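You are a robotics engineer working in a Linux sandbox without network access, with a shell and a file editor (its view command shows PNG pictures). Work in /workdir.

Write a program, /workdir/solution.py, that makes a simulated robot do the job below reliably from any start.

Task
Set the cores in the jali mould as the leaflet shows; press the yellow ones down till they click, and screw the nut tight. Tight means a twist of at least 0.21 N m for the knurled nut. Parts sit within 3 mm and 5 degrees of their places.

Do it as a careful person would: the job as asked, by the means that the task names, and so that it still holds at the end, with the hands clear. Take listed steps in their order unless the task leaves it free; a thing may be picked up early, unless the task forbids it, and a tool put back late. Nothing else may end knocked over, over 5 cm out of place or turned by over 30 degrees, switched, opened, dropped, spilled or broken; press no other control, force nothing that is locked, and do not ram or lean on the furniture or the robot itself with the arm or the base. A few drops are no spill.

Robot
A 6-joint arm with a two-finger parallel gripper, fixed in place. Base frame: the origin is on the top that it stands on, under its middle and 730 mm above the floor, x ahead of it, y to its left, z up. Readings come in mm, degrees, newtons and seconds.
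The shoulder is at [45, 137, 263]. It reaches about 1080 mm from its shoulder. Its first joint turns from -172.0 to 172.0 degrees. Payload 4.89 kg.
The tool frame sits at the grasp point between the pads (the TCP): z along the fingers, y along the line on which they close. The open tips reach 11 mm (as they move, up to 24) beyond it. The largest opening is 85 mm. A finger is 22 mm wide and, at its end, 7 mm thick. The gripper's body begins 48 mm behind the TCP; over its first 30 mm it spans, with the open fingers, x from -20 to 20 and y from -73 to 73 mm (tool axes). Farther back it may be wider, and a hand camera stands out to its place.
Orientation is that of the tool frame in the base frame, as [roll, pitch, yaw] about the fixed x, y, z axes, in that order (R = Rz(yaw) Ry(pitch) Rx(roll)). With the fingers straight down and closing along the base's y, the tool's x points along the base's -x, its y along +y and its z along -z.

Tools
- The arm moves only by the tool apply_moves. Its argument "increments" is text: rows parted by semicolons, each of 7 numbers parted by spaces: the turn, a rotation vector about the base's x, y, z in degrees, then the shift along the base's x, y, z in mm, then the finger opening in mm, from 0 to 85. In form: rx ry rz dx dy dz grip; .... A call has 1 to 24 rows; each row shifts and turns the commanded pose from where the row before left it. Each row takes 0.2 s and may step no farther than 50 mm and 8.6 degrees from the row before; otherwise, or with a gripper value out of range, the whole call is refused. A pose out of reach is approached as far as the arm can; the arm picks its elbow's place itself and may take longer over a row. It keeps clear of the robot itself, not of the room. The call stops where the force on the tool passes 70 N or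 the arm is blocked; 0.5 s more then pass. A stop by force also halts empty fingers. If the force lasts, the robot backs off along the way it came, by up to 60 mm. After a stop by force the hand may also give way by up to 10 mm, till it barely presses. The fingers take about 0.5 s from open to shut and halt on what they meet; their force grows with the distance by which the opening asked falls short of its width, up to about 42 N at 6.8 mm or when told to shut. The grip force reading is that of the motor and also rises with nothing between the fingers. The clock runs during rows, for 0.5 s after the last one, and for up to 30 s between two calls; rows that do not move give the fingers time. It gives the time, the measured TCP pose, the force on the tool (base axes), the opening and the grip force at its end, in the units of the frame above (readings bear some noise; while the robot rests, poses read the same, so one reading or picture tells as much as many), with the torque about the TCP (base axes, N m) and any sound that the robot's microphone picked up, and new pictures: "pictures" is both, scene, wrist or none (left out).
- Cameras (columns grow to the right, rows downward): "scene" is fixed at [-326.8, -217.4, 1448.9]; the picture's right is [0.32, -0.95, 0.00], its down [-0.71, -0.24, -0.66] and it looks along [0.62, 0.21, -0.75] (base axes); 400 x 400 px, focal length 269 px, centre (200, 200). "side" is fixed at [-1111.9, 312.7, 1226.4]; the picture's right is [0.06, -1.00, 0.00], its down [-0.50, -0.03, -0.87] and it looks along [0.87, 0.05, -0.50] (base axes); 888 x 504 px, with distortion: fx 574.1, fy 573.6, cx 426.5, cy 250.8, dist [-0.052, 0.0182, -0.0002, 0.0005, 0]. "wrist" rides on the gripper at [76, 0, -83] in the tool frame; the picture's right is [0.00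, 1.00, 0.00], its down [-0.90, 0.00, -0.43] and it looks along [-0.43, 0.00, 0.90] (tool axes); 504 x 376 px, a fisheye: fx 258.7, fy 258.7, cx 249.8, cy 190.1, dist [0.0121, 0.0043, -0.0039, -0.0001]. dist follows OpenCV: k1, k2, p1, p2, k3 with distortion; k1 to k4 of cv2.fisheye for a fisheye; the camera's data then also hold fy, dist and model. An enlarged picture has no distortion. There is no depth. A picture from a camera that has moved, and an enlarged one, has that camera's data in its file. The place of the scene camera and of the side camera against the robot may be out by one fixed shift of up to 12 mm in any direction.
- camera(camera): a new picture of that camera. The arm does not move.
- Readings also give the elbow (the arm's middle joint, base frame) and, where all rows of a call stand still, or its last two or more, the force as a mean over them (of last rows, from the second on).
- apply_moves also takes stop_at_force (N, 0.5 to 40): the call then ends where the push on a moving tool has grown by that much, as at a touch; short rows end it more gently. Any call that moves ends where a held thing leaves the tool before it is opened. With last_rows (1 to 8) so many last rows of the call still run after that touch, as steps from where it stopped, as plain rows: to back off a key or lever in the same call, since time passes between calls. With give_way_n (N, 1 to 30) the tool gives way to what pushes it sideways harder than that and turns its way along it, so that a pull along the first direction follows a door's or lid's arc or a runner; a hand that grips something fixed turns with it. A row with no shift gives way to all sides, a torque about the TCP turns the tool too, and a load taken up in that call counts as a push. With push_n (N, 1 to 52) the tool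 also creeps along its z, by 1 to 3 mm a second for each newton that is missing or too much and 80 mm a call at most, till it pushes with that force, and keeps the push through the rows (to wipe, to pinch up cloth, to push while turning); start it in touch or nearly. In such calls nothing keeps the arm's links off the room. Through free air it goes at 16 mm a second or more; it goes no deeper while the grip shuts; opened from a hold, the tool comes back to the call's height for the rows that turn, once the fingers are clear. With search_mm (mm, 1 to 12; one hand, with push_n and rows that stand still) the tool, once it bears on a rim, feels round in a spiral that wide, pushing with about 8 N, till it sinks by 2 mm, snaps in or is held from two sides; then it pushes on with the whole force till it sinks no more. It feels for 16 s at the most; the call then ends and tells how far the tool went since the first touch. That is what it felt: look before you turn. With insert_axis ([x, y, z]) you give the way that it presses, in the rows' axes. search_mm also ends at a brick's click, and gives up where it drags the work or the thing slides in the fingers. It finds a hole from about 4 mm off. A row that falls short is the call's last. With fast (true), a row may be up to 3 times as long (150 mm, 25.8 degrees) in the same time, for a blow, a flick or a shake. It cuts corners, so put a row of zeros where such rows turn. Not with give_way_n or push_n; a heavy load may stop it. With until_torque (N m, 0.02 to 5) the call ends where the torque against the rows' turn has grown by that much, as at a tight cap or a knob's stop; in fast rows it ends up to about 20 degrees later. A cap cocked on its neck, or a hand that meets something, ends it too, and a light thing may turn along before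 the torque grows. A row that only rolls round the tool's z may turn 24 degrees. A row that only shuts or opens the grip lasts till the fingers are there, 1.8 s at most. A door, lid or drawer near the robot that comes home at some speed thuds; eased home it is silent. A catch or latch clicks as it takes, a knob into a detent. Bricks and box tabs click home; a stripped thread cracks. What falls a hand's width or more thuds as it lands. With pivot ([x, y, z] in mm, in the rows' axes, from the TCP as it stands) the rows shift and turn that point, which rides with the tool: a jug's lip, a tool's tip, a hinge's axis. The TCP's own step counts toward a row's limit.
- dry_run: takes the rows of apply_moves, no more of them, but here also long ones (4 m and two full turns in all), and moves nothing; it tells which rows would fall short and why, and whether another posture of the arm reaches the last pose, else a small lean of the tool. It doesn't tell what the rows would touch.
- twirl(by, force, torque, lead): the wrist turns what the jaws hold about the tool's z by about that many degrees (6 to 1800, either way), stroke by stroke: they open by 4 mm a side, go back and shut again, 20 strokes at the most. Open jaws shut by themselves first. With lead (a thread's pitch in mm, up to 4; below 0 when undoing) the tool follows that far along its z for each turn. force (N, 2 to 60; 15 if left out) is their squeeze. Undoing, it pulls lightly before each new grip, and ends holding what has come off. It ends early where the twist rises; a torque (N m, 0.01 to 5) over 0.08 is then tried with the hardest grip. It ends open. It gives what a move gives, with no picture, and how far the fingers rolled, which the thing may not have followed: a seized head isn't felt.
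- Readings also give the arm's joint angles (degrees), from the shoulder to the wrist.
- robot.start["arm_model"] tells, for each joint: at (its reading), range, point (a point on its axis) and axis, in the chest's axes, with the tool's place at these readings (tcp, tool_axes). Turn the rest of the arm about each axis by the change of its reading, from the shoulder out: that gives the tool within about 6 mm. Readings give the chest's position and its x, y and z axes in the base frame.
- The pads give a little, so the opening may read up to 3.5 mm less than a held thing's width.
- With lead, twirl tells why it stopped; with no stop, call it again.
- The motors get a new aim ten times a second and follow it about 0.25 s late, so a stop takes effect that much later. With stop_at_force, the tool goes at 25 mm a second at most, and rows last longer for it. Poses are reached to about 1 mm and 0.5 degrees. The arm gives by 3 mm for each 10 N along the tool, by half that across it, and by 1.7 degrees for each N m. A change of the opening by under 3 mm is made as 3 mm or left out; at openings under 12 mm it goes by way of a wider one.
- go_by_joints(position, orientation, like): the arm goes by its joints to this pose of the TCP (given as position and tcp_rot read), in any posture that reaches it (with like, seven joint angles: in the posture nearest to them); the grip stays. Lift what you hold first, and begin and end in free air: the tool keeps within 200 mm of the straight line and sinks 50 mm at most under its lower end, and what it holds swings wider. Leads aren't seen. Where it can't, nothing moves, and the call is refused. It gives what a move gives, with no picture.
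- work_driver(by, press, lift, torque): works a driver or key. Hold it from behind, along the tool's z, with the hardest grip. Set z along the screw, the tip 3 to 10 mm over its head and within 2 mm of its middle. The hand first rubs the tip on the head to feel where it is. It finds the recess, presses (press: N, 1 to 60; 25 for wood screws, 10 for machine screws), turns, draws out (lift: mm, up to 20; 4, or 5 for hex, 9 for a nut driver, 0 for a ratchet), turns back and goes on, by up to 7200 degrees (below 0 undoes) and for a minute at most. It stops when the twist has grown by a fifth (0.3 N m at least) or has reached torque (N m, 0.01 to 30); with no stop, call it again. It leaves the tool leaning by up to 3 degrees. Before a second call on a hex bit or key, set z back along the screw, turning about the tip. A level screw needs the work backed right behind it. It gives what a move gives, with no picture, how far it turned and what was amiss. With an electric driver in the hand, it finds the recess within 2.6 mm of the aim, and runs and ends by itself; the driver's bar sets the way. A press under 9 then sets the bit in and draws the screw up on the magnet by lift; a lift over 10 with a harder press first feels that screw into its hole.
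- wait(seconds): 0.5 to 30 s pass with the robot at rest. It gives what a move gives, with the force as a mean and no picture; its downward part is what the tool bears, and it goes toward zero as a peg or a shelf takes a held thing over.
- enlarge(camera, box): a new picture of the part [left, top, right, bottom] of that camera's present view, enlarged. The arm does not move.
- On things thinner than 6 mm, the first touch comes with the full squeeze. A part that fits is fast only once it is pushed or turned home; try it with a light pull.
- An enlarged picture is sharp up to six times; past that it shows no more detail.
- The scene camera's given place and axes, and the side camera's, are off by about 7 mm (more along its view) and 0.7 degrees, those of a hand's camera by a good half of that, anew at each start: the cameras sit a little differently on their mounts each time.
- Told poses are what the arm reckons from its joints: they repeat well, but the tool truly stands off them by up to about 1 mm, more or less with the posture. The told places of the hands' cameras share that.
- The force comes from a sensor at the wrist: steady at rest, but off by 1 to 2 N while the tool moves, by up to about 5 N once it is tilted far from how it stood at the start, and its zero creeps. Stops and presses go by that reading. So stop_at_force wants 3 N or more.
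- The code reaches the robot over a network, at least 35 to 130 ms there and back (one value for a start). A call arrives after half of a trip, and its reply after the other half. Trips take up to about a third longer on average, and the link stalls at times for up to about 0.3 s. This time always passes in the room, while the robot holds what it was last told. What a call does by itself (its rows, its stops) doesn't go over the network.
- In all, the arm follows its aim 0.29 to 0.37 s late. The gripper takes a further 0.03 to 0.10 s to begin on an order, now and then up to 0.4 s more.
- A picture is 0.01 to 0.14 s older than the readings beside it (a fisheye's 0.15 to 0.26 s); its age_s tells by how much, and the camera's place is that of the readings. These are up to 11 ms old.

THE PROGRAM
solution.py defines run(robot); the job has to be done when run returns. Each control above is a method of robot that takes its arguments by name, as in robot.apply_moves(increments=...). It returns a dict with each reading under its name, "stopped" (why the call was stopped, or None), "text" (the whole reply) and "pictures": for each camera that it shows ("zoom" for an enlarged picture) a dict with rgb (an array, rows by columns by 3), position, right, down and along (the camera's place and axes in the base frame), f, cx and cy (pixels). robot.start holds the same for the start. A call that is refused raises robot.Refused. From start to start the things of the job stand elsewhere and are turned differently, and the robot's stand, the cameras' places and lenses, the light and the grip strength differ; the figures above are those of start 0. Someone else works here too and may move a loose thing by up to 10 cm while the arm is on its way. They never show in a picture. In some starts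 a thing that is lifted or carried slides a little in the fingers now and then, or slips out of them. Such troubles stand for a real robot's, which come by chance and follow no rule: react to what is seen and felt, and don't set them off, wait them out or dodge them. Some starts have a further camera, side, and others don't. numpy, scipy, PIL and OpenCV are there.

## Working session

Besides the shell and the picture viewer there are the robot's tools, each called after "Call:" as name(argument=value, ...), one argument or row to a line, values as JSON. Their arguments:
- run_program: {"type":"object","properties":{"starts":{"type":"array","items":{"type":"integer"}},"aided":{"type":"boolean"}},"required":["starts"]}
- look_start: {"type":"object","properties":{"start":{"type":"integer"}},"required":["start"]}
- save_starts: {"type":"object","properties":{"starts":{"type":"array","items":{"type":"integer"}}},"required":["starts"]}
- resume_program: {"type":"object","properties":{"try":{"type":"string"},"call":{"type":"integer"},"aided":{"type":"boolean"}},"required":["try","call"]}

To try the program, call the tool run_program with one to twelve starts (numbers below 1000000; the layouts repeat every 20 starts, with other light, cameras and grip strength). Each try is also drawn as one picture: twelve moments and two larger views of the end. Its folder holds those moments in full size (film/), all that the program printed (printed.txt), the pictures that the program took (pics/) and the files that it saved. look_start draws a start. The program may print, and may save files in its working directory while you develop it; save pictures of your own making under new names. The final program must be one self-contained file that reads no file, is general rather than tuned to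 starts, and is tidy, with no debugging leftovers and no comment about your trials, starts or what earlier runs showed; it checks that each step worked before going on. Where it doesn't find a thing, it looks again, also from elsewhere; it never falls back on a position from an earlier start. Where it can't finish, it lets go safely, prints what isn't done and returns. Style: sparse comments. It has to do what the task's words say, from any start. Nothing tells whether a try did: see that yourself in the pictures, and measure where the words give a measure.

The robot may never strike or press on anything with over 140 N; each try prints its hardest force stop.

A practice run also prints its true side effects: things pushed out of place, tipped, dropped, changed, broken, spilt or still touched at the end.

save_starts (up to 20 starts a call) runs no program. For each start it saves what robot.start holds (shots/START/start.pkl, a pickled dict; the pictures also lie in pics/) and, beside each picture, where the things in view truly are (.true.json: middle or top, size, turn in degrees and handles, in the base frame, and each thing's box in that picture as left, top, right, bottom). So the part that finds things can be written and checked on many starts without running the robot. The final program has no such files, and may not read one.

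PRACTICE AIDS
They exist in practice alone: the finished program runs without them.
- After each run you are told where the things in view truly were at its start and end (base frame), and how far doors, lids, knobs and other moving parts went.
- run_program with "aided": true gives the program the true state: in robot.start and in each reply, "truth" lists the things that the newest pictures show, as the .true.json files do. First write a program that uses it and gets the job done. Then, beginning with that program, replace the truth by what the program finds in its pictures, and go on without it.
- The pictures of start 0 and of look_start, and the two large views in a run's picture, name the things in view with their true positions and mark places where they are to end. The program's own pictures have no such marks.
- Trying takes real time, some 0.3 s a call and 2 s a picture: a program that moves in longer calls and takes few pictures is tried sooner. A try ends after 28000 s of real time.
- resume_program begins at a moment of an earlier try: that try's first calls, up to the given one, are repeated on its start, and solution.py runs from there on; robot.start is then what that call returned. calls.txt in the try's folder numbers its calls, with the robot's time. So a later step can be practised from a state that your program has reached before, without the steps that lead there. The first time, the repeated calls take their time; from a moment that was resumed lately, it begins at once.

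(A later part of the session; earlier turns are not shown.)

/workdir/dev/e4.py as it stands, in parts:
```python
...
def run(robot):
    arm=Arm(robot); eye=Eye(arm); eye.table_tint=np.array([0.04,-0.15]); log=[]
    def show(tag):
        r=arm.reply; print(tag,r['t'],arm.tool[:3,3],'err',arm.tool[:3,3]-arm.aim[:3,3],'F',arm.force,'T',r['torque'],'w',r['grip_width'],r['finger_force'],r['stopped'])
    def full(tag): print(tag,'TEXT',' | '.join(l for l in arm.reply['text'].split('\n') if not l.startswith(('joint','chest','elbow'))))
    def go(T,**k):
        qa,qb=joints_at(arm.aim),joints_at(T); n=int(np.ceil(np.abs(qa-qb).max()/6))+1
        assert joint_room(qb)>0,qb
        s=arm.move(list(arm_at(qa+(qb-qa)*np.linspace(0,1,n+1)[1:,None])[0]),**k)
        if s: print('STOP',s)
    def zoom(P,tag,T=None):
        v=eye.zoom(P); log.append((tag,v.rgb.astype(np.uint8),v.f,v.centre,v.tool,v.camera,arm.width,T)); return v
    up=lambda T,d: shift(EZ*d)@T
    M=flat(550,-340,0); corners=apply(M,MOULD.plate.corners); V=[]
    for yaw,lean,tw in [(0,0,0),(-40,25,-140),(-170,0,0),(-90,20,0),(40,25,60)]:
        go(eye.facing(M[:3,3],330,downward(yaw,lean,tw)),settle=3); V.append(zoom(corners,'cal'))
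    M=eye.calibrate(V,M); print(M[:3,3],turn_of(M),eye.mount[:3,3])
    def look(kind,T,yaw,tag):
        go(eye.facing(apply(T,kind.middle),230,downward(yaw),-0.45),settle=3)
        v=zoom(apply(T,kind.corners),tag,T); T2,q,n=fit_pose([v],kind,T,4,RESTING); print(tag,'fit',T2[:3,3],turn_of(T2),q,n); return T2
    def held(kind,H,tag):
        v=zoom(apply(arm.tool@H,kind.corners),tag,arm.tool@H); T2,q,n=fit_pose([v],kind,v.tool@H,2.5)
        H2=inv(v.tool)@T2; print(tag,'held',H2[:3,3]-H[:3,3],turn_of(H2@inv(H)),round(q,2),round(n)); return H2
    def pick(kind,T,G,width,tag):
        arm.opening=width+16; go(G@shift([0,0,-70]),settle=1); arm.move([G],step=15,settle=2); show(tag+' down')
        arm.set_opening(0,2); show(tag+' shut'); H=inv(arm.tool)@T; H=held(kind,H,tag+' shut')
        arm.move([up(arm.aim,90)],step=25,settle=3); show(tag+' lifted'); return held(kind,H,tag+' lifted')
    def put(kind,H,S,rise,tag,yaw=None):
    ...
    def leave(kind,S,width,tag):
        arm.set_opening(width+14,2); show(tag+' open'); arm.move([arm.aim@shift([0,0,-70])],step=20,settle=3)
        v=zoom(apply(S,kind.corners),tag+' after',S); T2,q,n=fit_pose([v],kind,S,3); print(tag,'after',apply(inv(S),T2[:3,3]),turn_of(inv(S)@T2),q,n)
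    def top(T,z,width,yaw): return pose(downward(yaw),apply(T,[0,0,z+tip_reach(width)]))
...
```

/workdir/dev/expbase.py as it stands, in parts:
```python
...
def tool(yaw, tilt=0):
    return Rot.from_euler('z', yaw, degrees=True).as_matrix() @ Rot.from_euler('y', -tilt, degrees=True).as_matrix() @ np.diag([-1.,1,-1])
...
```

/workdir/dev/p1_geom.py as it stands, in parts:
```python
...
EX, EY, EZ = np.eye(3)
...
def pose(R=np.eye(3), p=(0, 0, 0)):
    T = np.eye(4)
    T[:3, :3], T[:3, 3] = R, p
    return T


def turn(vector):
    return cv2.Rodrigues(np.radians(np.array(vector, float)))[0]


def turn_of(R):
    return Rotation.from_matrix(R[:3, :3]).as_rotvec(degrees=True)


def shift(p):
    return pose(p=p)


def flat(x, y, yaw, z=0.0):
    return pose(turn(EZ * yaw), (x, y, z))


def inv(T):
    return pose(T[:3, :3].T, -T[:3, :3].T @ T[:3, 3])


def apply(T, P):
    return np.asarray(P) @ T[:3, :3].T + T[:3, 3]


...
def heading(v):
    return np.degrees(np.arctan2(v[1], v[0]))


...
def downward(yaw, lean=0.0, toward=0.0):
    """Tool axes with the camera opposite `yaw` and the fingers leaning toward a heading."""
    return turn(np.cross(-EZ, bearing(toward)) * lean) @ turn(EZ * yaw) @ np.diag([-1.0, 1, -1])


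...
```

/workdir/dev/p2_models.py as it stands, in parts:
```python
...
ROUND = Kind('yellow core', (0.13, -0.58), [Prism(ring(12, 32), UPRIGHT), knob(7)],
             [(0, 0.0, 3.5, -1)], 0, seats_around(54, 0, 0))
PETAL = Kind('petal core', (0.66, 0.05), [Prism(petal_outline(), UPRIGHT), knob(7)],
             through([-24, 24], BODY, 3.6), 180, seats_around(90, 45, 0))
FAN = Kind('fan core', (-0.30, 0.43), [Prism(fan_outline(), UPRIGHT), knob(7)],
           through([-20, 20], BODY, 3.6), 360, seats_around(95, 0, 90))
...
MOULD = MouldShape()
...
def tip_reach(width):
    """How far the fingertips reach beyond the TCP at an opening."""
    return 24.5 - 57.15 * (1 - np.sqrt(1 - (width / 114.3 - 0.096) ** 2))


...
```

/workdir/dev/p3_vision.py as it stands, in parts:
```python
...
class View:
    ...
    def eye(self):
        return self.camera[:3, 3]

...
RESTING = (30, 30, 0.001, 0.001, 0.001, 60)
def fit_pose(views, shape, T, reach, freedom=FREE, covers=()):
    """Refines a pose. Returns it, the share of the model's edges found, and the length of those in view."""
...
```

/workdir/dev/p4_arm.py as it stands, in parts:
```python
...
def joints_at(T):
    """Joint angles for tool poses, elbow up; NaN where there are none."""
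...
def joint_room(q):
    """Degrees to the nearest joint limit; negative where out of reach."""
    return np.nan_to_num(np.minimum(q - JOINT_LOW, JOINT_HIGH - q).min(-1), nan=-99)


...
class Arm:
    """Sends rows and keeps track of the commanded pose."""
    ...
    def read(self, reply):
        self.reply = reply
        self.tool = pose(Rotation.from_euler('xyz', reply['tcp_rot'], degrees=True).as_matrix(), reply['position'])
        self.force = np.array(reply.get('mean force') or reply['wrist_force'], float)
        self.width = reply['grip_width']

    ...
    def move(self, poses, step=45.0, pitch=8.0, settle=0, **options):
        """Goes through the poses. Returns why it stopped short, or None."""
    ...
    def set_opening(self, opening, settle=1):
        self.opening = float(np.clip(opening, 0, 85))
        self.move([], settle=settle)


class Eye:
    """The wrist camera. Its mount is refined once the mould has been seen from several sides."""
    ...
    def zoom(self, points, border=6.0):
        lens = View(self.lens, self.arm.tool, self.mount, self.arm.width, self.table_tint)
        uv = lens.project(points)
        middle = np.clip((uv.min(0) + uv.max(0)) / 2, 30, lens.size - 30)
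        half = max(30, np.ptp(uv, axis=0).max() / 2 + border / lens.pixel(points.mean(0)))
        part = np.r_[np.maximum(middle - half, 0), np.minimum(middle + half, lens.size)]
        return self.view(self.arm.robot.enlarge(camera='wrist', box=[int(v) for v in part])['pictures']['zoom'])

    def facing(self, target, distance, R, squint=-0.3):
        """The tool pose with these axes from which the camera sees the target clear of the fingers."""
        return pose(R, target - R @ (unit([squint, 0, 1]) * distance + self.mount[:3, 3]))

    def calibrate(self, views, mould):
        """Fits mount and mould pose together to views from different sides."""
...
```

View /workdir/m.png

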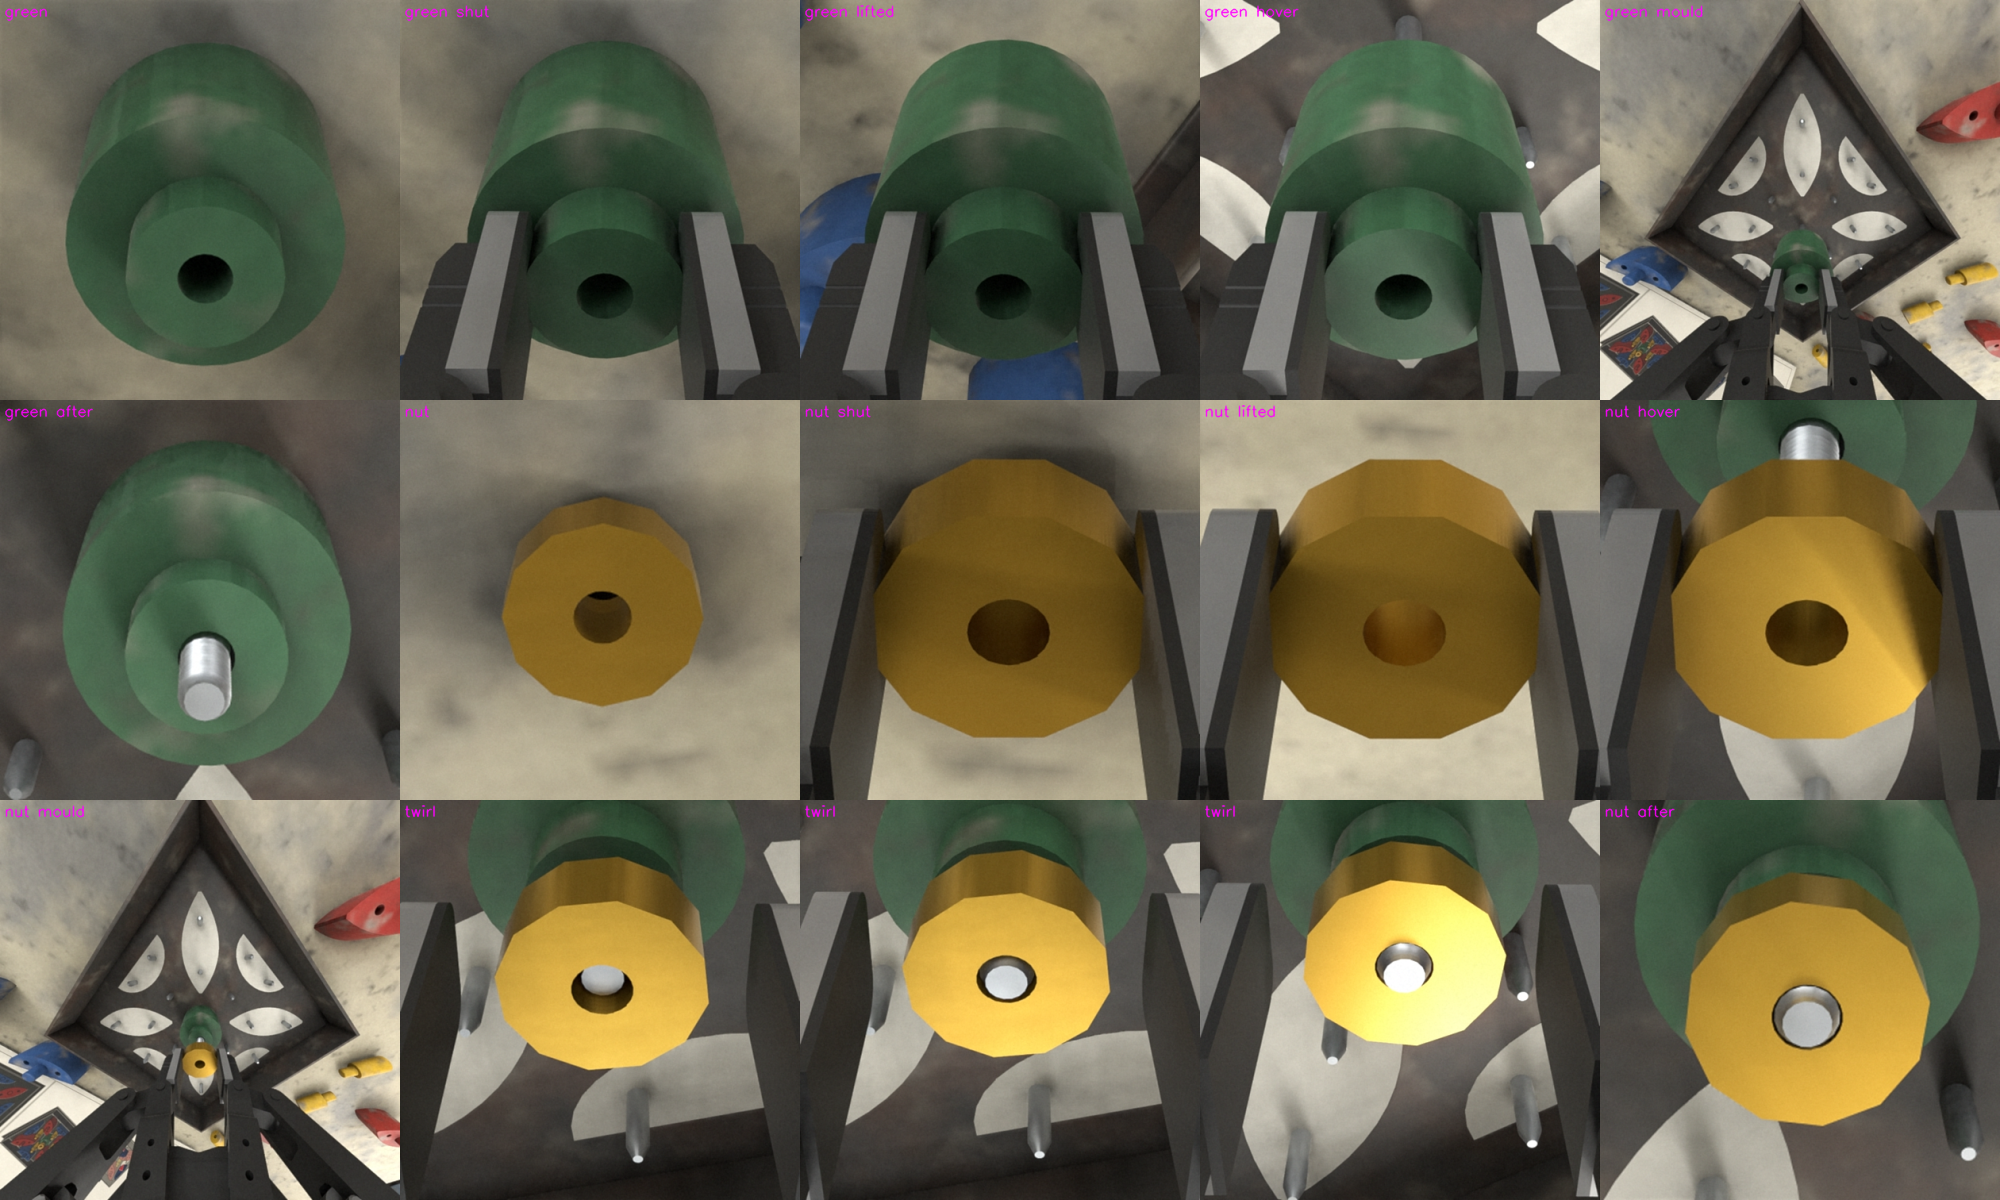

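```bash
cd /workdir && cut -c1-150 runs/008_start1/calls.txt | sed -n 18,56p
```

```text
18 37.6 s apply_moves
19 37.7 s enlarge
20 40.2 s apply_moves
21 41.9 s apply_moves
22 42.0 s enlarge
23 42.2 s enlarge
24 43.7 s apply_moves
25 47.1 s apply_moves
26 48.5 s apply_moves
27 50.1 s apply_moves
28 52.4 s apply_moves
29 52.5 s enlarge
30 53.9 s apply_moves
31 57.3 s apply_moves
32 57.5 s enlarge
33 59.4 s apply_moves
34 61.6 s apply_moves
35 63.7 s apply_moves
36 63.8 s enlarge
37 66.1 s apply_moves
38 66.2 s enlarge
39 69.3 s apply_moves
40 71.9 s apply_moves
41 72.1 s enlarge
42 72.2 s enlarge
43 73.8 s apply_moves
44 76.4 s apply_moves
45 77.9 s apply_moves
46 139.4 s twirl
47 139.6 s enlarge
48 203.0 s twirl
49 203.2 s enlarge
50 251.2 s twirl
51 251.3 s enlarge
52 252.6 s apply_moves
53 254.8 s apply_moves
54 254.9 s enlarge
```

```bash
cd /workdir && cat > dev/e5.py <<'E'

np.set_printoptions(precision=2, suppress=True, linewidth=170)
def run(robot):
    arm=Arm(robot); arm.opening=0
    def show(tag):
        r=arm.reply; print(tag,r['t'],arm.tool[:3,3],r['tcp_rot'],'F',arm.force,'T',r['torque'],'w',r['grip_width'],(r['stopped'] or '')[:20])
    up=lambda T,d: shift(EZ*d)@T
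    show('start'); A=arm.aim
    arm.move([up(A,-14)],step=3,settle=2); show('d')
    for k in range(12):
        arm.move([up(arm.aim,-1)],settle=2); show('d')
    for k in range(10):
        arm.move([up(arm.aim,-4.6)],step=1,settle=2); show('d')
    for k in range(4):
        arm.move([up(arm.aim,-1)],settle=2); show('d')
    for dx,dy in [(1,0),(-1,0),(0,1),(0,-1)]:
        arm.move([A],step=15,settle=2); B=shift([dx,dy,0])@A
        arm.move([up(B,-76)],step=2,stop_at_force=10); show('off %d %d'%(dx,dy))
        arm.move([],settle=3,push_n=8,search_mm=2); show(' search'); print(arm.reply['text'].split('\n')[-3:])
        arm.aim=arm.tool
E
cat dev/p1_geom.py dev/p2_models.py dev/p3_vision.py dev/p4_arm.py dev/e5.py > solution.py
```

```text
(no output)
```

Call:
resume_program(
  try="runs/008_start1",
  call=24,
)

```text
start 1: the program ran to its end; ended at 172 s after 40 calls; force stops 0; side effects: jm hub is still touched; picture: runs/009_start1/film.png
truly, at the start (base frame, mm): petal core middle [589.0, -133.0, 29.0], turned 54.0 degrees; petal core middle [765.0, -70.0, 29.0], turned -53.0 degrees; petal core middle [769.0, -393.0, 29.0], turned 175.0 degrees; petal core middle [934.0, -243.0, 29.0], turned 21.0 degrees; fan core middle [351.0, -157.0, 29.0], turned 100.0 degrees; fan core middle [324.0, -508.0, 29.0], turned 76.0 degrees; fan core middle [240.0, -437.0, 29.0], turned 25.0 degrees; fan core middle [437.0, -522.0, 29.0], turned 17.0 degrees; centre core middle [337.0, -401.0, 26.0], turned -71.0 degrees; small round core middle [904.0, -358.0, 12.0], turned 142.0 degrees; small round core middle [794.0, -301.0, 12.0], turned 76.0 degrees; small round core middle [777.0, -218.0, 12.0], turned -115.0 degrees; small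 round core middle [774.0, -503.0, 12.0], turned -15.0 degrees; knurled nut middle [203.0, -276.0, 8.0], turned 110.0 degrees; jali mould middle [550.0, -340.0, 37.0], turned 180.0 degrees; leaflet middle [554.0, -671.0, 133.0], turned -179.0 degrees
truly, at the end (base frame, mm): petal core middle [589.0, -133.0, 29.0], turned 54.0 degrees; petal core middle [765.0, -70.0, 29.0], turned -53.0 degrees; petal core middle [769.0, -393.0, 29.0], turned 175.0 degrees; petal core middle [934.0, -243.0, 29.0], turned 21.0 degrees; fan core middle [351.0, -157.0, 29.0], turned 100.0 degrees; fan core middle [324.0, -508.0, 29.0], turned 76.0 degrees; fan core middle [240.0, -437.0, 29.0], turned 25.0 degrees; fan core middle [437.0, -522.0, 29.0], turned 17.0 degrees; centre core middle [551.0, -340.0, 30.0], turned -69.0 degrees; small round core middle [794.0, -301.0, 12.0], turned 76.0 degrees; small round core middle [777.0, -218.0, 12.0], turned -115.0 degrees; jali mould middle [550.0, -340.0, 37.0], turned 180.0 degrees; leaflet middle [554.0, -671.0, 133.0], turned -179.0 degrees

d 80.9 [ 550.4 -339.3   80.3] [-179.9, 0.1, 133.2] F [ 0.16  0.13 -0.32] T [0.0, 0.01, 0.02] w 25.2 
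d 83.2 [ 550.3 -339.2   75.3] [-179.9, 0.1, 133.2] F [ 0.01 -0.05 -0.19] T [-0.02, 0.0, 0.02] w 25.2 
d 85.4 [ 550.3 -339.3   70.6] [-179.9, 0.1, 133.2] F [ 0.12 -0.01 -0.18] T [-0.02, 0.03, 0.02] w 25.2 
d 86.8 [ 550.3 -339.4   70.2] [-179.9, 0.1, 133.2] F [ 0.06  0.   -0.12] T [-0.02, 0.0, 0.02] w 25.2 
d 88.2 [ 550.3 -339.3   70.1] [-179.9, 0.2, 133.2] F [-0.55  0.59  2.96] T [-0.04, -0.01, 0.03] w 25.2 
d 89.7 [ 550.3 -339.3   70.1] [-179.9, 0.2, 133.2] F [-1.09  1.19  5.46] T [0.0, -0.05, 0.02] w 25.2 
d 91.1 [ 550.5 -339.5   70.1] [-179.9, 0.3, 133.2] F [-1.68  1.72  7.96] T [-0.01, -0.02, 0.03] w 25.2 
off 1 0 103.2 [ 550.8 -339.3   70.3] [-179.9, 0.1, 133.2] F [-0.2  0.9  0.9] T [-0.04, 0.1, 0.02] w 25.2 stopped in row 15: t
 search 120.7 [ 550.7 -339.3   69.9] [179.9, 0.0, 133.4] F [-0.93  0.39  7.39] T [-0.01, -0.07, 0.06] w 24.8 
['the tool went since the first touch: [-0.2, 0.0, -0.4]', 'chest position: [0.0, -0.0, 262.8]', 'chest axes: [[1.0, 0.0, 0.0001], [0.0, 1.0, -0.0001], [-0.0001, 0.0001, 1.0]]']
off -1 0 124.7 [ 549.5 -340.9  139.5] [-179.7, 0.4, 133.9] F [ 0.7 -0.2  0.7] T [-0.06, 0.04, 0.0] w 24.4 stopped in row 5: th
 search 130.2 [ 550.  -340.   121.6] [-179.6, 0.2, 133.9] F [0.18 0.31 5.14] T [-0.06, 0.08, 0.03] w 24.0 stopped in row 3: it
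['chest position: [0.0, -0.0, 262.8]', 'chest axes: [[1.0, 0.0, 0.0], [0.0, 1.0, 0.0], [0.0, 0.0, 1.0]]', 'stopped in row 3: it sank and bears again, or is held from two sides; the commanded pose is now the measured one']
off 0 1 135.4 [ 550.2 -339.4  121.7] [180.0, 0.1, 133.3] F [ 0.5 -0.3  1.7] T [-0.04, 0.06, 0.03] w 24.0 stopped in row 15: t
 search 144.9 [ 550.1 -339.4   69.5] [179.8, -0.1, 133.3] F [-0.37  0.58  4.13] T [-0.07, 0.09, 0.02] w 24.0 stopped in row 3: it
['chest position: [0.0, -0.0, 262.8]', 'chest axes: [[1.0, 0.0, 0.0], [0.0, 1.0, 0.0], [0.0, 0.0, 1.0]]', 'stopped in row 3: it sank and bears again, or is held from two sides; the commanded pose is now the measured one']
off 0 -1 150.8 [ 550.2 -339.5  120.7] [-179.8, 0.0, 133.3] F [ 0.4  0.3 -0.4] T [-0.02, 0.03, 0.0] w 24.0 stopped in row 15: t
 search 171.7 [ 551.1 -338.8   69.4] [-179.6, 0.4, 133.3] F [-0.89  0.61  6.  ] T [-0.15, 0.02, 0.1] w 24.0 
['the tool went since the first touch: [0.7, 1.1, -0.2]', 'chest position: [0.0, -0.0, 262.8]', 'chest axes: [[1.0, 0.0, 0.0001], [0.0, 1.0, -0.0001], [-0.0001, 0.0001, 1.0]]']
```

```bash
cd /workdir && cut -c1-200 runs/009_start1/printed.txt | head -22
```

```text
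start 43.7 [ 549.8 -339.2  143. ] [-179.9, 0.1, 133.2] F [ 0.05 -0.03 -0.4 ] T [0.0, -0.04, 0.01] w 25.6 
d 45.9 [ 549.7 -339.4  129.2] [-179.9, 0.1, 133.2] F [ 0.01 -0.1  -0.13] T [-0.01, 0.01, 0.0] w 25.6 
d 47.3 [ 550.  -339.2  127.8] [-179.9, 0.1, 133.2] F [-0.22 -0.14 -0.06] T [0.02, -0.01, 0.02] w 25.6 
d 48.7 [ 550.  -339.2  127.8] [-179.9, 0.1, 133.2] F [-0.32 -0.12 -0.06] T [0.01, -0.05, 0.01] w 25.6 
d 50.2 [ 549.9 -339.1  126.4] [-179.9, 0.1, 133.2] F [ 0.1  -0.01 -0.09] T [-0.01, 0.02, 0.01] w 25.6 
d 51.6 [ 551.1 -339.5  125.3] [-179.9, 0.1, 133.2] F [0.1  0.06 0.14] T [-0.03, 0.04, 0.01] w 25.6 
d 53.1 [ 550.9 -339.3  124.1] [-179.9, 0.1, 133.2] F [ 0.12  0.22 -0.03] T [-0.04, 0.03, 0.03] w 25.6 
d 54.5 [ 551.  -339.3  122.8] [-179.9, 0.1, 133.2] F [-0.01  0.06  0.01] T [-0.01, 0.02, 0.03] w 25.6 
d 55.9 [ 551.  -339.3  122.9] [-179.9, 0.1, 133.2] F [-0.08 -0.01  0.02] T [-0.01, 0.02, 0.02] w 25.6 
d 57.4 [ 551.  -339.1  122.3] [-179.9, 0.1, 133.2] F [-0.03  0.33  1.53] T [-0.01, 0.05, 0.02] w 25.6 
d 58.8 [ 551.  -339.2  122.3] [-179.9, 0.0, 133.2] F [-0.41  0.84  5.32] T [0.01, 0.05, 0.02] w 25.6 
d 60.2 [ 550.8 -339.1  122.3] [-180.0, 0.2, 133.2] F [0.6  0.8  7.26] T [-0.03, -0.02, 0.02] w 25.6 
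d 61.6 [ 551.1 -339.4  122.3] [-179.9, 0.1, 133.2] F [-0.68  1.38  9.91] T [0.02, 0.06, 0.02] w 25.6 
d 63.0 [ 551.  -339.5  122.2] [-180.0, 0.2, 133.2] F [-0.06  1.52 11.88] T [0.04, 0.01, 0.02] w 25.6 
d 65.2 [ 550.3 -339.   112.3] [-179.9, 0.2, 133.2] F [-0.33  0.1   7.69] T [-0.08, -0.02, 0.02] w 25.2 
d 67.5 [ 550.2 -339.   108.4] [-179.9, 0.1, 133.2] F [ 0.07  0.2  -0.21] T [-0.08, 0.02, 0.02] w 25.2 
d 69.7 [ 550.4 -338.8  103.5] [-179.9, 0.1, 133.2] F [ 0.25  0.01 -0.13] T [-0.01, 0.01, 0.02] w 25.2 
d 72.0 [ 550.3 -339.2   98.7] [-179.9, 0.1, 133.2] F [ 0.13 -0.02 -0.36] T [0.0, 0.01, 0.02] w 25.2 
d 74.2 [ 550.2 -339.1   94.3] [-179.9, 0.1, 133.2] F [ 0.28  0.21 -0.22] T [-0.03, 0.03, 0.04] w 25.2 
d 76.5 [ 550.5 -339.    89.7] [-179.9, 0.1, 133.2] F [-0.16  0.01 -0.62] T [-0.02, -0.03, 0.02] w 25.2 
d 78.7 [ 550.3 -339.2   85.3] [-179.9, 0.1, 133.2] F [ 0.09 -0.11 -0.2 ] T [-0.01, 0.02, 0.01] w 25.2 
d 80.9 [ 550.4 -339.3   80.3] [-179.9, 0.1, 133.2] F [ 0.16  0.13 -0.32] T [0.0, 0.01, 0.02] w 25.2 
```

```bash
cd /workdir && cat > dev/e5.py <<'E'

np.set_printoptions(precision=2, suppress=True, linewidth=170)
def run(robot):
    arm=Arm(robot); arm.opening=42
    def show(tag):
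        r=arm.reply; print(tag,r['t'],arm.tool[:3,3],r['tcp_rot'],'F',arm.force,'T',r['torque'],'w',r['grip_width'],r['finger_force'],(r['stopped'] or '')[:60],[l for l in r['text'].split('\n') if 'sound' in l or 'heard' in l or 'micro' in l], set(r)-set(robot.start))
    show('start'); P=np.array([550.24,-339.53,86.5]); yaw=heading(-arm.tool[:3,0]); print(yaw)
    arm.move([pose(downward(yaw),P)],settle=2); show('up')
    arm.set_opening(0,3); show('shut')
    for k in range(24):
        arm.move([pose(downward(yaw-0.5*(k+1) if k<8 else yaw-4-1.5*(k-7)),P)],settle=3); show('turn')
    arm.set_opening(44,3); show('open')
E
cat dev/p1_geom.py dev/p2_models.py dev/p3_vision.py dev/p4_arm.py dev/e5.py > solution.py
```

```text
(no output)
```

Call:
resume_program(
  try="runs/008_start1",
  call=50,
)

```text
start 1: the program ran to its end; ended at 297 s after 27 calls; force stops 0; side effects: none; picture: runs/010_start1/film.png
truly, at the start (base frame, mm): petal core middle [589.0, -133.0, 29.0], turned 54.0 degrees; petal core middle [765.0, -70.0, 29.0], turned -53.0 degrees; petal core middle [769.0, -393.0, 29.0], turned 175.0 degrees; petal core middle [934.0, -243.0, 29.0], turned 21.0 degrees; fan core middle [351.0, -157.0, 29.0], turned 100.0 degrees; fan core middle [324.0, -508.0, 29.0], turned 76.0 degrees; fan core middle [240.0, -437.0, 29.0], turned 25.0 degrees; fan core middle [437.0, -522.0, 29.0], turned 17.0 degrees; centre core middle [337.0, -401.0, 26.0], turned -71.0 degrees; small round core middle [904.0, -358.0, 12.0], turned 142.0 degrees; small round core middle [794.0, -301.0, 12.0], turned 76.0 degrees; small round core middle [777.0, -218.0, 12.0], turned -115.0 degrees; small round core middle [774.0, -503.0, 12.0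], turned -15.0 degrees; knurled nut middle [203.0, -276.0, 8.0], turned 110.0 degrees; jali mould middle [550.0, -340.0, 37.0], turned 180.0 degrees; leaflet middle [554.0, -671.0, 133.0], turned -179.0 degrees
truly, at the end (base frame, mm): petal core middle [589.0, -133.0, 29.0], turned 54.0 degrees; petal core middle [765.0, -70.0, 29.0], turned -53.0 degrees; petal core middle [769.0, -393.0, 29.0], turned 175.0 degrees; petal core middle [934.0, -243.0, 29.0], turned 21.0 degrees; fan core middle [351.0, -157.0, 29.0], turned 100.0 degrees; fan core middle [324.0, -508.0, 29.0], turned 76.0 degrees; fan core middle [240.0, -437.0, 29.0], turned 25.0 degrees; fan core middle [437.0, -522.0, 29.0], turned 17.0 degrees; centre core middle [550.0, -339.0, 30.0], turned -65.0 degrees; small round core middle [904.0, -358.0, 12.0], turned 142.0 degrees; small round core middle [794.0, -301.0, 12.0], turned 76.0 degrees; small round core middle [777.0, -218.0, 12.0], turned -115.0 degrees; knurled nut middle [550.0, -339.0, 64.0], turned 119.0 degrees; jali mould middle [550.0, -339.0, 37.0], turned 180.0 degrees; leaflet middle [554.0, -671.0, 133.0], turned -179.0 degrees
 0.   -0.14  0.04] T [-0.01, 0.0, 0.24] w 28.0 36.1  [] {"joints allow a turn about the tool's z of"}
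turn 273.1 [ 549.9 -338.9   86.2] [179.9, 0.1, 141.8] F [ 0.01 -0.23 -0.03] T [-0.14, 0.11, 0.62] w 28.4 35.5  [] {"joints allow a turn about the tool's z of"}
turn 274.7 [ 549.9 -338.9   86.3] [179.9, 0.1, 140.4] F [-0.14 -0.15  0.02] T [-0.03, -0.15, 0.57] w 28.4 36.0  [] {"joints allow a turn about the tool's z of"}
turn 276.3 [ 549.9 -338.9   86.3] [179.9, 0.1, 138.8] F [-0.13 -0.15  0.17] T [-0.13, 0.24, 0.45] w 28.8 35.6  [] {"joints allow a turn about the tool's z of"}
turn 278.0 [ 549.9 -339.    86.4] [179.8, 0.1, 137.4] F [-0.03 -0.04  0.02] T [0.04, -0.19, 0.31] w 28.8 36.0  [] {"joints allow a turn about the tool's z of"}
turn 279.6 [ 549.9 -339.    86.4] [179.8, 0.1, 135.8] F [ 0.01  0.36 -0.03] T [-0.23, 0.23, 0.43] w 28.8 35.5  [] {"joints allow a turn about the tool's z of"}
turn 281.2 [ 549.9 -339.    86.5] [179.8, 0.1, 134.3] F [-0.04  0.38 -0.23] T [0.04, -0.18, 0.29] w 29.2 36.3  [] {"joints allow a turn about the tool's z of"}
turn 282.8 [ 549.9 -339.    86.6] [179.8, 0.2, 132.7] F [-0.07  0.1   0.02] T [-0.18, 0.22, 0.38] w 29.2 36.5  [] {"joints allow a turn about the tool's z of"}
turn 284.4 [ 549.9 -339.    86.6] [179.8, 0.1, 131.2] F [-0.25  0.33 -0.05] T [-0.09, 0.14, 0.34] w 29.2 35.6  [] {"joints allow a turn about the tool's z of"}
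turn 286.1 [ 549.9 -339.    86.7] [179.7, 0.1, 129.6] F [-0.24  0.    0.24] T [0.09, -0.3, 0.22] w 29.6 35.7  [] {"joints allow a turn about the tool's z of"}
turn 287.7 [ 549.9 -338.8   86.9] [179.7, 0.1, 128.1] F [-0.13  0.33  0.45] T [0.04, -0.26, 0.23] w 29.6 35.9  [] {"joints allow a turn about the tool's z of"}
turn 289.3 [ 549.9 -338.8   87. ] [179.7, 0.1, 126.5] F [-0.09  0.46  0.56] T [-0.24, 0.23, 0.32] w 29.6 35.5  [] {"joints allow a turn about the tool's z of"}
turn 290.9 [ 549.9 -338.7   87.1] [-180.0, -0.3, 124.9] F [-0.35  0.75  0.28] T [-0.11, 0.13, 0.28] w 29.6 36.9  [] {"joints allow a turn about the tool's z of"}
turn 292.6 [ 550.  -338.8   87.2] [180.0, -0.1, 123.4] F [0.77 2.82 0.29] T [0.02, -0.22, 0.13] w 30.0 35.6  [] {"joints allow a turn about the tool's z of"}
turn 295.1 [ 550.1 -339.    87.1] [179.9, -0.1, 121.5] F [0.21 0.36 0.09] T [0.02, -0.24, 0.09] w 30.0 36.1  [] {"joints allow a turn about the tool's z of"}
open 296.8 [ 550.1 -338.9   87.1] [179.9, -0.1, 121.5] F [ 0.27  0.61 -0.15] T [-0.09, -0.01, 0.0] w 44.0 0.0  [] {"joints allow a turn about the tool's z of"}
```

```bash
cd /workdir && cut -c1-220 runs/010_start1/printed.txt | head -22
```

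```text
start 251.2 [ 550.  -339.4   86.2] [179.1, -1.6, 149.3] F [ 0.19  0.59 -0.05] T [-0.08, 0.01, 0.0] w 42.0 0.0 the twist at the wrist rose to the torque asked for [] set()
-30.699999999999978
up 252.6 [ 550.  -339.3   86.5] [-180.0, 0.2, 149.3] F [0.29 0.43 0.36] T [-0.07, 0.05, -0.01] w 42.0 0.1  [] {"joints allow a turn about the tool's z of"}
shut 254.2 [ 550.1 -339.    86.6] [179.9, 0.2, 149.3] F [0.61 1.5  0.54] T [0.19, -0.16, -0.05] w 27.6 35.7  [] {"joints allow a turn about the tool's z of"}
turn 255.9 [ 550.  -339.    86.5] [179.9, 0.1, 149.1] F [0.4  0.77 0.26] T [0.02, 0.12, 0.06] w 27.6 35.7  [] {"joints allow a turn about the tool's z of"}
turn 257.5 [ 550.  -339.    86.5] [179.9, 0.1, 148.8] F [0.2  0.35 0.29] T [-0.23, 0.26, 0.19] w 27.6 35.8  [] {"joints allow a turn about the tool's z of"}
turn 259.1 [ 550.  -339.    86.4] [179.8, 0.1, 148.5] F [0.21 0.3  0.31] T [-0.35, 0.19, 0.22] w 27.6 35.4  [] {"joints allow a turn about the tool's z of"}
turn 260.7 [ 550.  -339.    86.3] [179.8, 0.1, 147.9] F [0.02 0.26 0.28] T [-0.01, 0.12, 0.22] w 28.0 35.4  [] {"joints allow a turn about the tool's z of"}
turn 262.4 [ 550.  -339.    86.3] [179.9, 0.1, 147.3] F [0.06 0.29 0.3 ] T [0.11, -0.07, 0.18] w 28.0 35.7  [] {"joints allow a turn about the tool's z of"}
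turn 264.0 [ 550.  -339.    86.2] [179.9, 0.1, 146.8] F [0.07 0.29 0.3 ] T [0.15, -0.12, 0.22] w 28.0 35.5  [] {"joints allow a turn about the tool's z of"}
turn 265.6 [ 550.  -339.    86.2] [179.9, 0.1, 146.7] F [0.18 0.43 0.32] T [0.08, -0.22, 0.23] w 28.0 35.5  [] {"joints allow a turn about the tool's z of"}
turn 267.2 [ 549.9 -339.    86.1] [179.9, 0.1, 146.1] F [0.   0.2  0.36] T [-0.14, 0.23, 0.37] w 28.0 35.6  [] {"joints allow a turn about the tool's z of"}
turn 268.9 [ 549.9 -338.9   86.1] [179.9, 0.1, 144.7] F [-0.22  0.05  0.36] T [-0.08, -0.09, 0.52] w 28.0 35.6  [] {"joints allow a turn about the tool's z of"}
turn 271.4 [ 549.9 -338.9   86.2] [179.9, 0.1, 143.2] F [ 0.   -0.14  0.04] T [-0.01, 0.0, 0.24] w 28.0 36.1  [] {"joints allow a turn about the tool's z of"}
turn 273.1 [ 549.9 -338.9   86.2] [179.9, 0.1, 141.8] F [ 0.01 -0.23 -0.03] T [-0.14, 0.11, 0.62] w 28.4 35.5  [] {"joints allow a turn about the tool's z of"}
turn 274.7 [ 549.9 -338.9   86.3] [179.9, 0.1, 140.4] F [-0.14 -0.15  0.02] T [-0.03, -0.15, 0.57] w 28.4 36.0  [] {"joints allow a turn about the tool's z of"}
turn 276.3 [ 549.9 -338.9   86.3] [179.9, 0.1, 138.8] F [-0.13 -0.15  0.17] T [-0.13, 0.24, 0.45] w 28.8 35.6  [] {"joints allow a turn about the tool's z of"}
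turn 278.0 [ 549.9 -339.    86.4] [179.8, 0.1, 137.4] F [-0.03 -0.04  0.02] T [0.04, -0.19, 0.31] w 28.8 36.0  [] {"joints allow a turn about the tool's z of"}
turn 279.6 [ 549.9 -339.    86.4] [179.8, 0.1, 135.8] F [ 0.01  0.36 -0.03] T [-0.23, 0.23, 0.43] w 28.8 35.5  [] {"joints allow a turn about the tool's z of"}
turn 281.2 [ 549.9 -339.    86.5] [179.8, 0.1, 134.3] F [-0.04  0.38 -0.23] T [0.04, -0.18, 0.29] w 29.2 36.3  [] {"joints allow a turn about the tool's z of"}
turn 282.8 [ 549.9 -339.    86.6] [179.8, 0.2, 132.7] F [-0.07  0.1   0.02] T [-0.18, 0.22, 0.38] w 29.2 36.5  [] {"joints allow a turn about the tool's z of"}
turn 284.4 [ 549.9 -339.    86.6] [179.8, 0.1, 131.2] F [-0.25  0.33 -0.05] T [-0.09, 0.14, 0.34] w 29.2 35.6  [] {"joints allow a turn about the tool's z of"}
```

```bash
cd /workdir && python3 - <<'E'
s=open('dev/e4.py').read()
head,rest=s.split("    M=flat(550,-340,0); corners",1)
mid=rest[rest.index("    def look("):rest.index("    try:")]
head=head.replace("arm=Arm(robot); eye=Eye(arm);","arm=Arm(robot); robot.start['pictures']={'wrist':robot.camera(camera='wrist')['pictures']['wrist']}; eye=Eye(arm);")
body='''    M=flat(550,-340,0); corners=apply(M,MOULD.plate.corners); V=[]
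    arm.read(robot.twirl(by=200,force=60,torque=2)); arm.aim=arm.tool; show('twirl'); full('twirl')
    arm.opening=44; arm.move([up(arm.aim,100)],settle=1)
    for yaw,lean,tw in [(0,0,0),(-40,25,-140),(-170,0,0),(-90,20,0),(40,25,60)]:
        go(eye.facing(M[:3,3],330,downward(yaw,lean,tw)),settle=3); V.append(zoom(corners,'cal'))
    M=eye.calibrate(V,M); print(M[:3,3],turn_of(M),eye.mount[:3,3])
'''
tail='''    try:
        go(eye.facing(np.array([777,-218,12.]),230,downward(0),-0.45),settle=3)
        C=[flat(777,-218,-115+a,12)@pose(turn(EY*90))@shift([0,0,-29]) for a in (0,90,180,270)]
        v=zoom(apply(C[0],ROUND.corners),'yellow',None); F=[fit_pose([v],ROUND,T,4,RESTING) for T in C]; print([f[1] for f in F]); T=max(F,key=lambda f:f[1])[0]
        a=T[:3,2]; h=heading(-a); R=downward(h,45,h)
        if joint_room(joints_at(pose(R,T[:3,3])))<0: R=downward(h+180,45,h)
        G=pose(R,apply(T,[0,0,20])+R[:,2]*(3-tip_reach(24))); print('heading',h)
        go(up(G@shift([0,0,-70]),80)); H=pick(ROUND,T,G,24,'yellow')
        S=max((flat(680,-150,a) for a in range(0,360,10)),key=lambda X:joint_room(joints_at(X@inv(H))))
        go(up(S@inv(H),90),settle=1); arm.move([up(S@inv(H),8)],step=20,settle=3); H=held(ROUND,H,'stand')
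        arm.move([up(S@inv(H),6)],settle=2); arm.move([up(S@inv(H),-4)],step=1.5,stop_at_force=3); show('stood'); print('   part',apply(inv(S),(arm.tool@H)[:3,3]))
        leave(ROUND,S,24,'stood'); arm.move([up(arm.aim,60)])
        T=look(ROUND,S,-10,'yellow up'); H=pick(ROUND,T,top(T,42,14,-10),14,'yellow2')
        H,S=put(ROUND,H,M@ROUND.seats[0],20,'yellow',0)
        for k in range(10):
            arm.move([up(arm.aim,-1.2)],settle=2); show('press'); print('    ',apply(inv(S),(arm.tool@H)[:3,3]),set(arm.reply)-set(robot.start))
            if 'click' in arm.reply['text']: full('press')
        arm.aim=arm.tool; arm.move([],settle=1); print('not resynced'); arm.aim=up(arm.aim,-arm.force[2]/2.65); arm.move([up(arm.aim,arm.force[2]/2.65)],settle=2); show('eased')
        leave(ROUND,S,14,'yellow'); arm.move([up(arm.aim,30)])
        for kind,T,yaw,seat in [(PETAL,flat(589,-133,54),-36,0),(FAN,flat(351,-157,100),-80,1),(PETAL,flat(765,-70,-53),-53,1),(FAN,flat(324,-508,76),-14,0)]:
            go(eye.facing(apply(T,kind.middle),230,downward(yaw),-0.45),settle=3)
            v=zoom(apply(T,kind.corners),kind.name); F=[fit_pose([v],kind,T@flat(0,0,a),5,RESTING) for a in (0,180)]; print([f[1] for f in F]); T=max(F,key=lambda f:f[1])[0]; print(T[:3,3],turn_of(T))
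            H=pick(kind,T,top(T,42,14,yaw),14,kind.name)
            S=max((M@kind.seats[seat]@flat(0,0,a) for a in range(0,360,int(kind.period))),key=lambda X:joint_room(joints_at(X@inv(H))))
            H,S=put(kind,H,S,20,kind.name); leave(kind,S,14,kind.name); arm.move([up(arm.aim,30)])
        go(eye.facing(M[:3,3],330,downward(0)),settle=3); zoom(corners,'end')
    finally:
        pickle.dump(log,open('log.pkl','wb'))
'''
open('dev/e6.py','w').write(head+body+mid+tail)
E
cat dev/p1_geom.py dev/p2_models.py dev/p3_vision.py dev/p4_arm.py dev/e6.py > solution.py
```

```text
(no output)
```

Call:
resume_program(
  try="runs/008_start1",
  call=50,
)

```text
start 1: the program ran to its end; ended at 497 s after 142 calls; force stops 0; side effects: none; picture: runs/011_start1/film.png
truly, at the start (base frame, mm): petal core middle [589.0, -133.0, 29.0], turned 54.0 degrees; petal core middle [765.0, -70.0, 29.0], turned -53.0 degrees; petal core middle [769.0, -393.0, 29.0], turned 175.0 degrees; petal core middle [934.0, -243.0, 29.0], turned 21.0 degrees; fan core middle [351.0, -157.0, 29.0], turned 100.0 degrees; fan core middle [324.0, -508.0, 29.0], turned 76.0 degrees; fan core middle [240.0, -437.0, 29.0], turned 25.0 degrees; fan core middle [437.0, -522.0, 29.0], turned 17.0 degrees; centre core middle [337.0, -401.0, 26.0], turned -71.0 degrees; small round core middle [904.0, -358.0, 12.0], turned 142.0 degrees; small round core middle [794.0, -301.0, 12.0], turned 76.0 degrees; small round core middle [777.0, -218.0, 12.0], turned -115.0 degrees; small round core middle [774.0, -503.0, 12.0], turned -15.0 degrees; knurled nut middle [203.0, -276.0, 8.0], turned 110.0 degrees; jali mould middle [550.0, -340.0, 37.0], turned 180.0 degrees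; leaflet middle [554.0, -671.0, 133.0], turned -179.0 degrees
truly, at the end (base frame, mm): petal core middle [613.0, -275.0, 33.0], turned 45.0 degrees; petal core middle [485.0, -276.0, 33.0], turned -45.0 degrees; petal core middle [769.0, -393.0, 29.0], turned 175.0 degrees; petal core middle [934.0, -243.0, 29.0], turned 21.0 degrees; fan core middle [549.0, -246.0, 33.0], turned -180.0 degrees; fan core middle [642.0, -340.0, 33.0], turned 90.0 degrees; fan core middle [240.0, -437.0, 29.0], turned 25.0 degrees; fan core middle [437.0, -522.0, 29.0], turned 17.0 degrees; centre core middle [550.0, -339.0, 30.0], turned -65.0 degrees; small round core middle [904.0, -358.0, 12.0], turned 142.0 degrees; small round core middle [794.0, -301.0, 12.0], turned 76.0 degrees; small round core middle [603.0, -340.0, 33.0], turned -65.0 degrees; small round core middle [774.0, -503.0, 12.0], turned -15.0 degrees; knurled nut middle [550.0, -340.0, 64.0], turned 121.0 degrees; jali mould middle [550.0, -340.0, 37.0], turned -180.0 degrees; leaflet middle [554.0, -671.0, 133.0], turned -179.0 degrees
pped in row 14: the force on the tool changed by as much as was asked; the commanded pose now lies on the row's line, as far along as the tool got
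petal core rest 459.9 [ 486.  -275.4   70.9] err [-0.  -0.2  0. ] F [-0.02  0.38  0.44] T [-0.03, 0.03, 0.03] w 14.0 36.0 None
   part [-0.12 -0.15 -0.98]
petal core open 461.3 [ 486.  -275.3   70.8] err [-0.  -0.1 -0.1] F [0.2  0.26 0.47] T [-0.07, 0.02, 0.02] w 28.0 0.0 None
petal core after [ 1.25 -0.32 -2.19] [-0.21 -1.5   0.14] 0.8300742260828292 328.81627066974903
[np.float64(0.8397033872552692), np.float64(0.20687803151886477)]
[ 326.42 -507.73   -0.  ] [-0.   -0.   75.91]
fan core down 472.5 [ 326.7 -507.7   66.8] err [0.3 0.  0.3] F [0.3 0.2 0.7] T [-0.01, 0.03, 0.03] w 30.8 0.2 None
fan core shut 473.9 [ 326.7 -507.7   66.9] err [0.3 0.  0.4] F [0.25 0.31 0.98] T [-0.1, 0.04, 0.01] w 14.0 36.1 None
fan core shut held [-0.32  0.08  0.01] [ 0.01  0.   -0.01] 0.91 234
fan core lifted 476.3 [ 326.4 -507.4  156.4] err [-0.   0.3 -0.1] F [-0.1   0.5  -0.32] T [-0.04, -0.04, -0.01] w 14.0 36.1 None
fan core lifted held [ 0.09  0.04 -0.33] [ 0.14 -0.05  0.11] 0.9 235
fan core hover 482.7 [ 645.4 -339.    96.4] err [0.3 0.1 0.4] F [ 0.    0.66 -0.18] T [-0.12, 0.01, 0.02] w 14.0 35.5 None
fan core hover held [ 0.12 -0.03 -0.24] [-0.07 -0.06 -0.03] 0.95 235
  mould [ 0.01 -0.04  0.  ] [-0.03  0.03  0.08] 0.6789012017275492 1412.686088996769
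fan core aligned 484.5 [ 645.3 -338.9   93.7] err [-0.   0.1  0. ] F [0.03 0.63 0.13] T [-0.12, -0.02, 0.03] w 14.0 36.1 None
fan core touch 488.2 [ 645.4 -338.8   70.9] err [0.1 0.2 0. ] F [0.1 0.7 1.3] T [-0.12, 0.0, 0.01] w 14.0 35.5 stopped in row 14: the force on the tool changed by as much as was asked; the commanded pose now lies on the row's line, as far along as the tool got
fan core TEXT t: 488.2 | position: [645.4, -338.8, 70.9] | tcp_rot: [-179.8, -0.4, -179.5] | wrist_force: [0.1, 0.7, 1.3] | torque: [-0.12, 0.0, 0.01] | grip_width: 14.0 | finger_force: 35.5 | stopped in row 14: the force on the tool changed by as much as was asked; the commanded pose now lies on the row's line, as far along as the tool got
fan core rest 489.6 [ 645.4 -338.8   70.9] err [0.1 0.2 0. ] F [-0.07  0.77  0.92] T [-0.11, 0.0, 0.02] w 14.0 36.0 None
   part [0.14 0.06 0.16]
fan core open 491.1 [ 645.4 -338.8   70.8] err [ 0.1  0.2 -0.1] F [-0.06  0.86  0.69] T [-0.11, 0.01, 0.02] w 27.6 0.1 None
fan core after [-0.27  0.64  0.67] [-0.08  0.02  0.2 ] 0.8320072546758086 328.9411470133195
```

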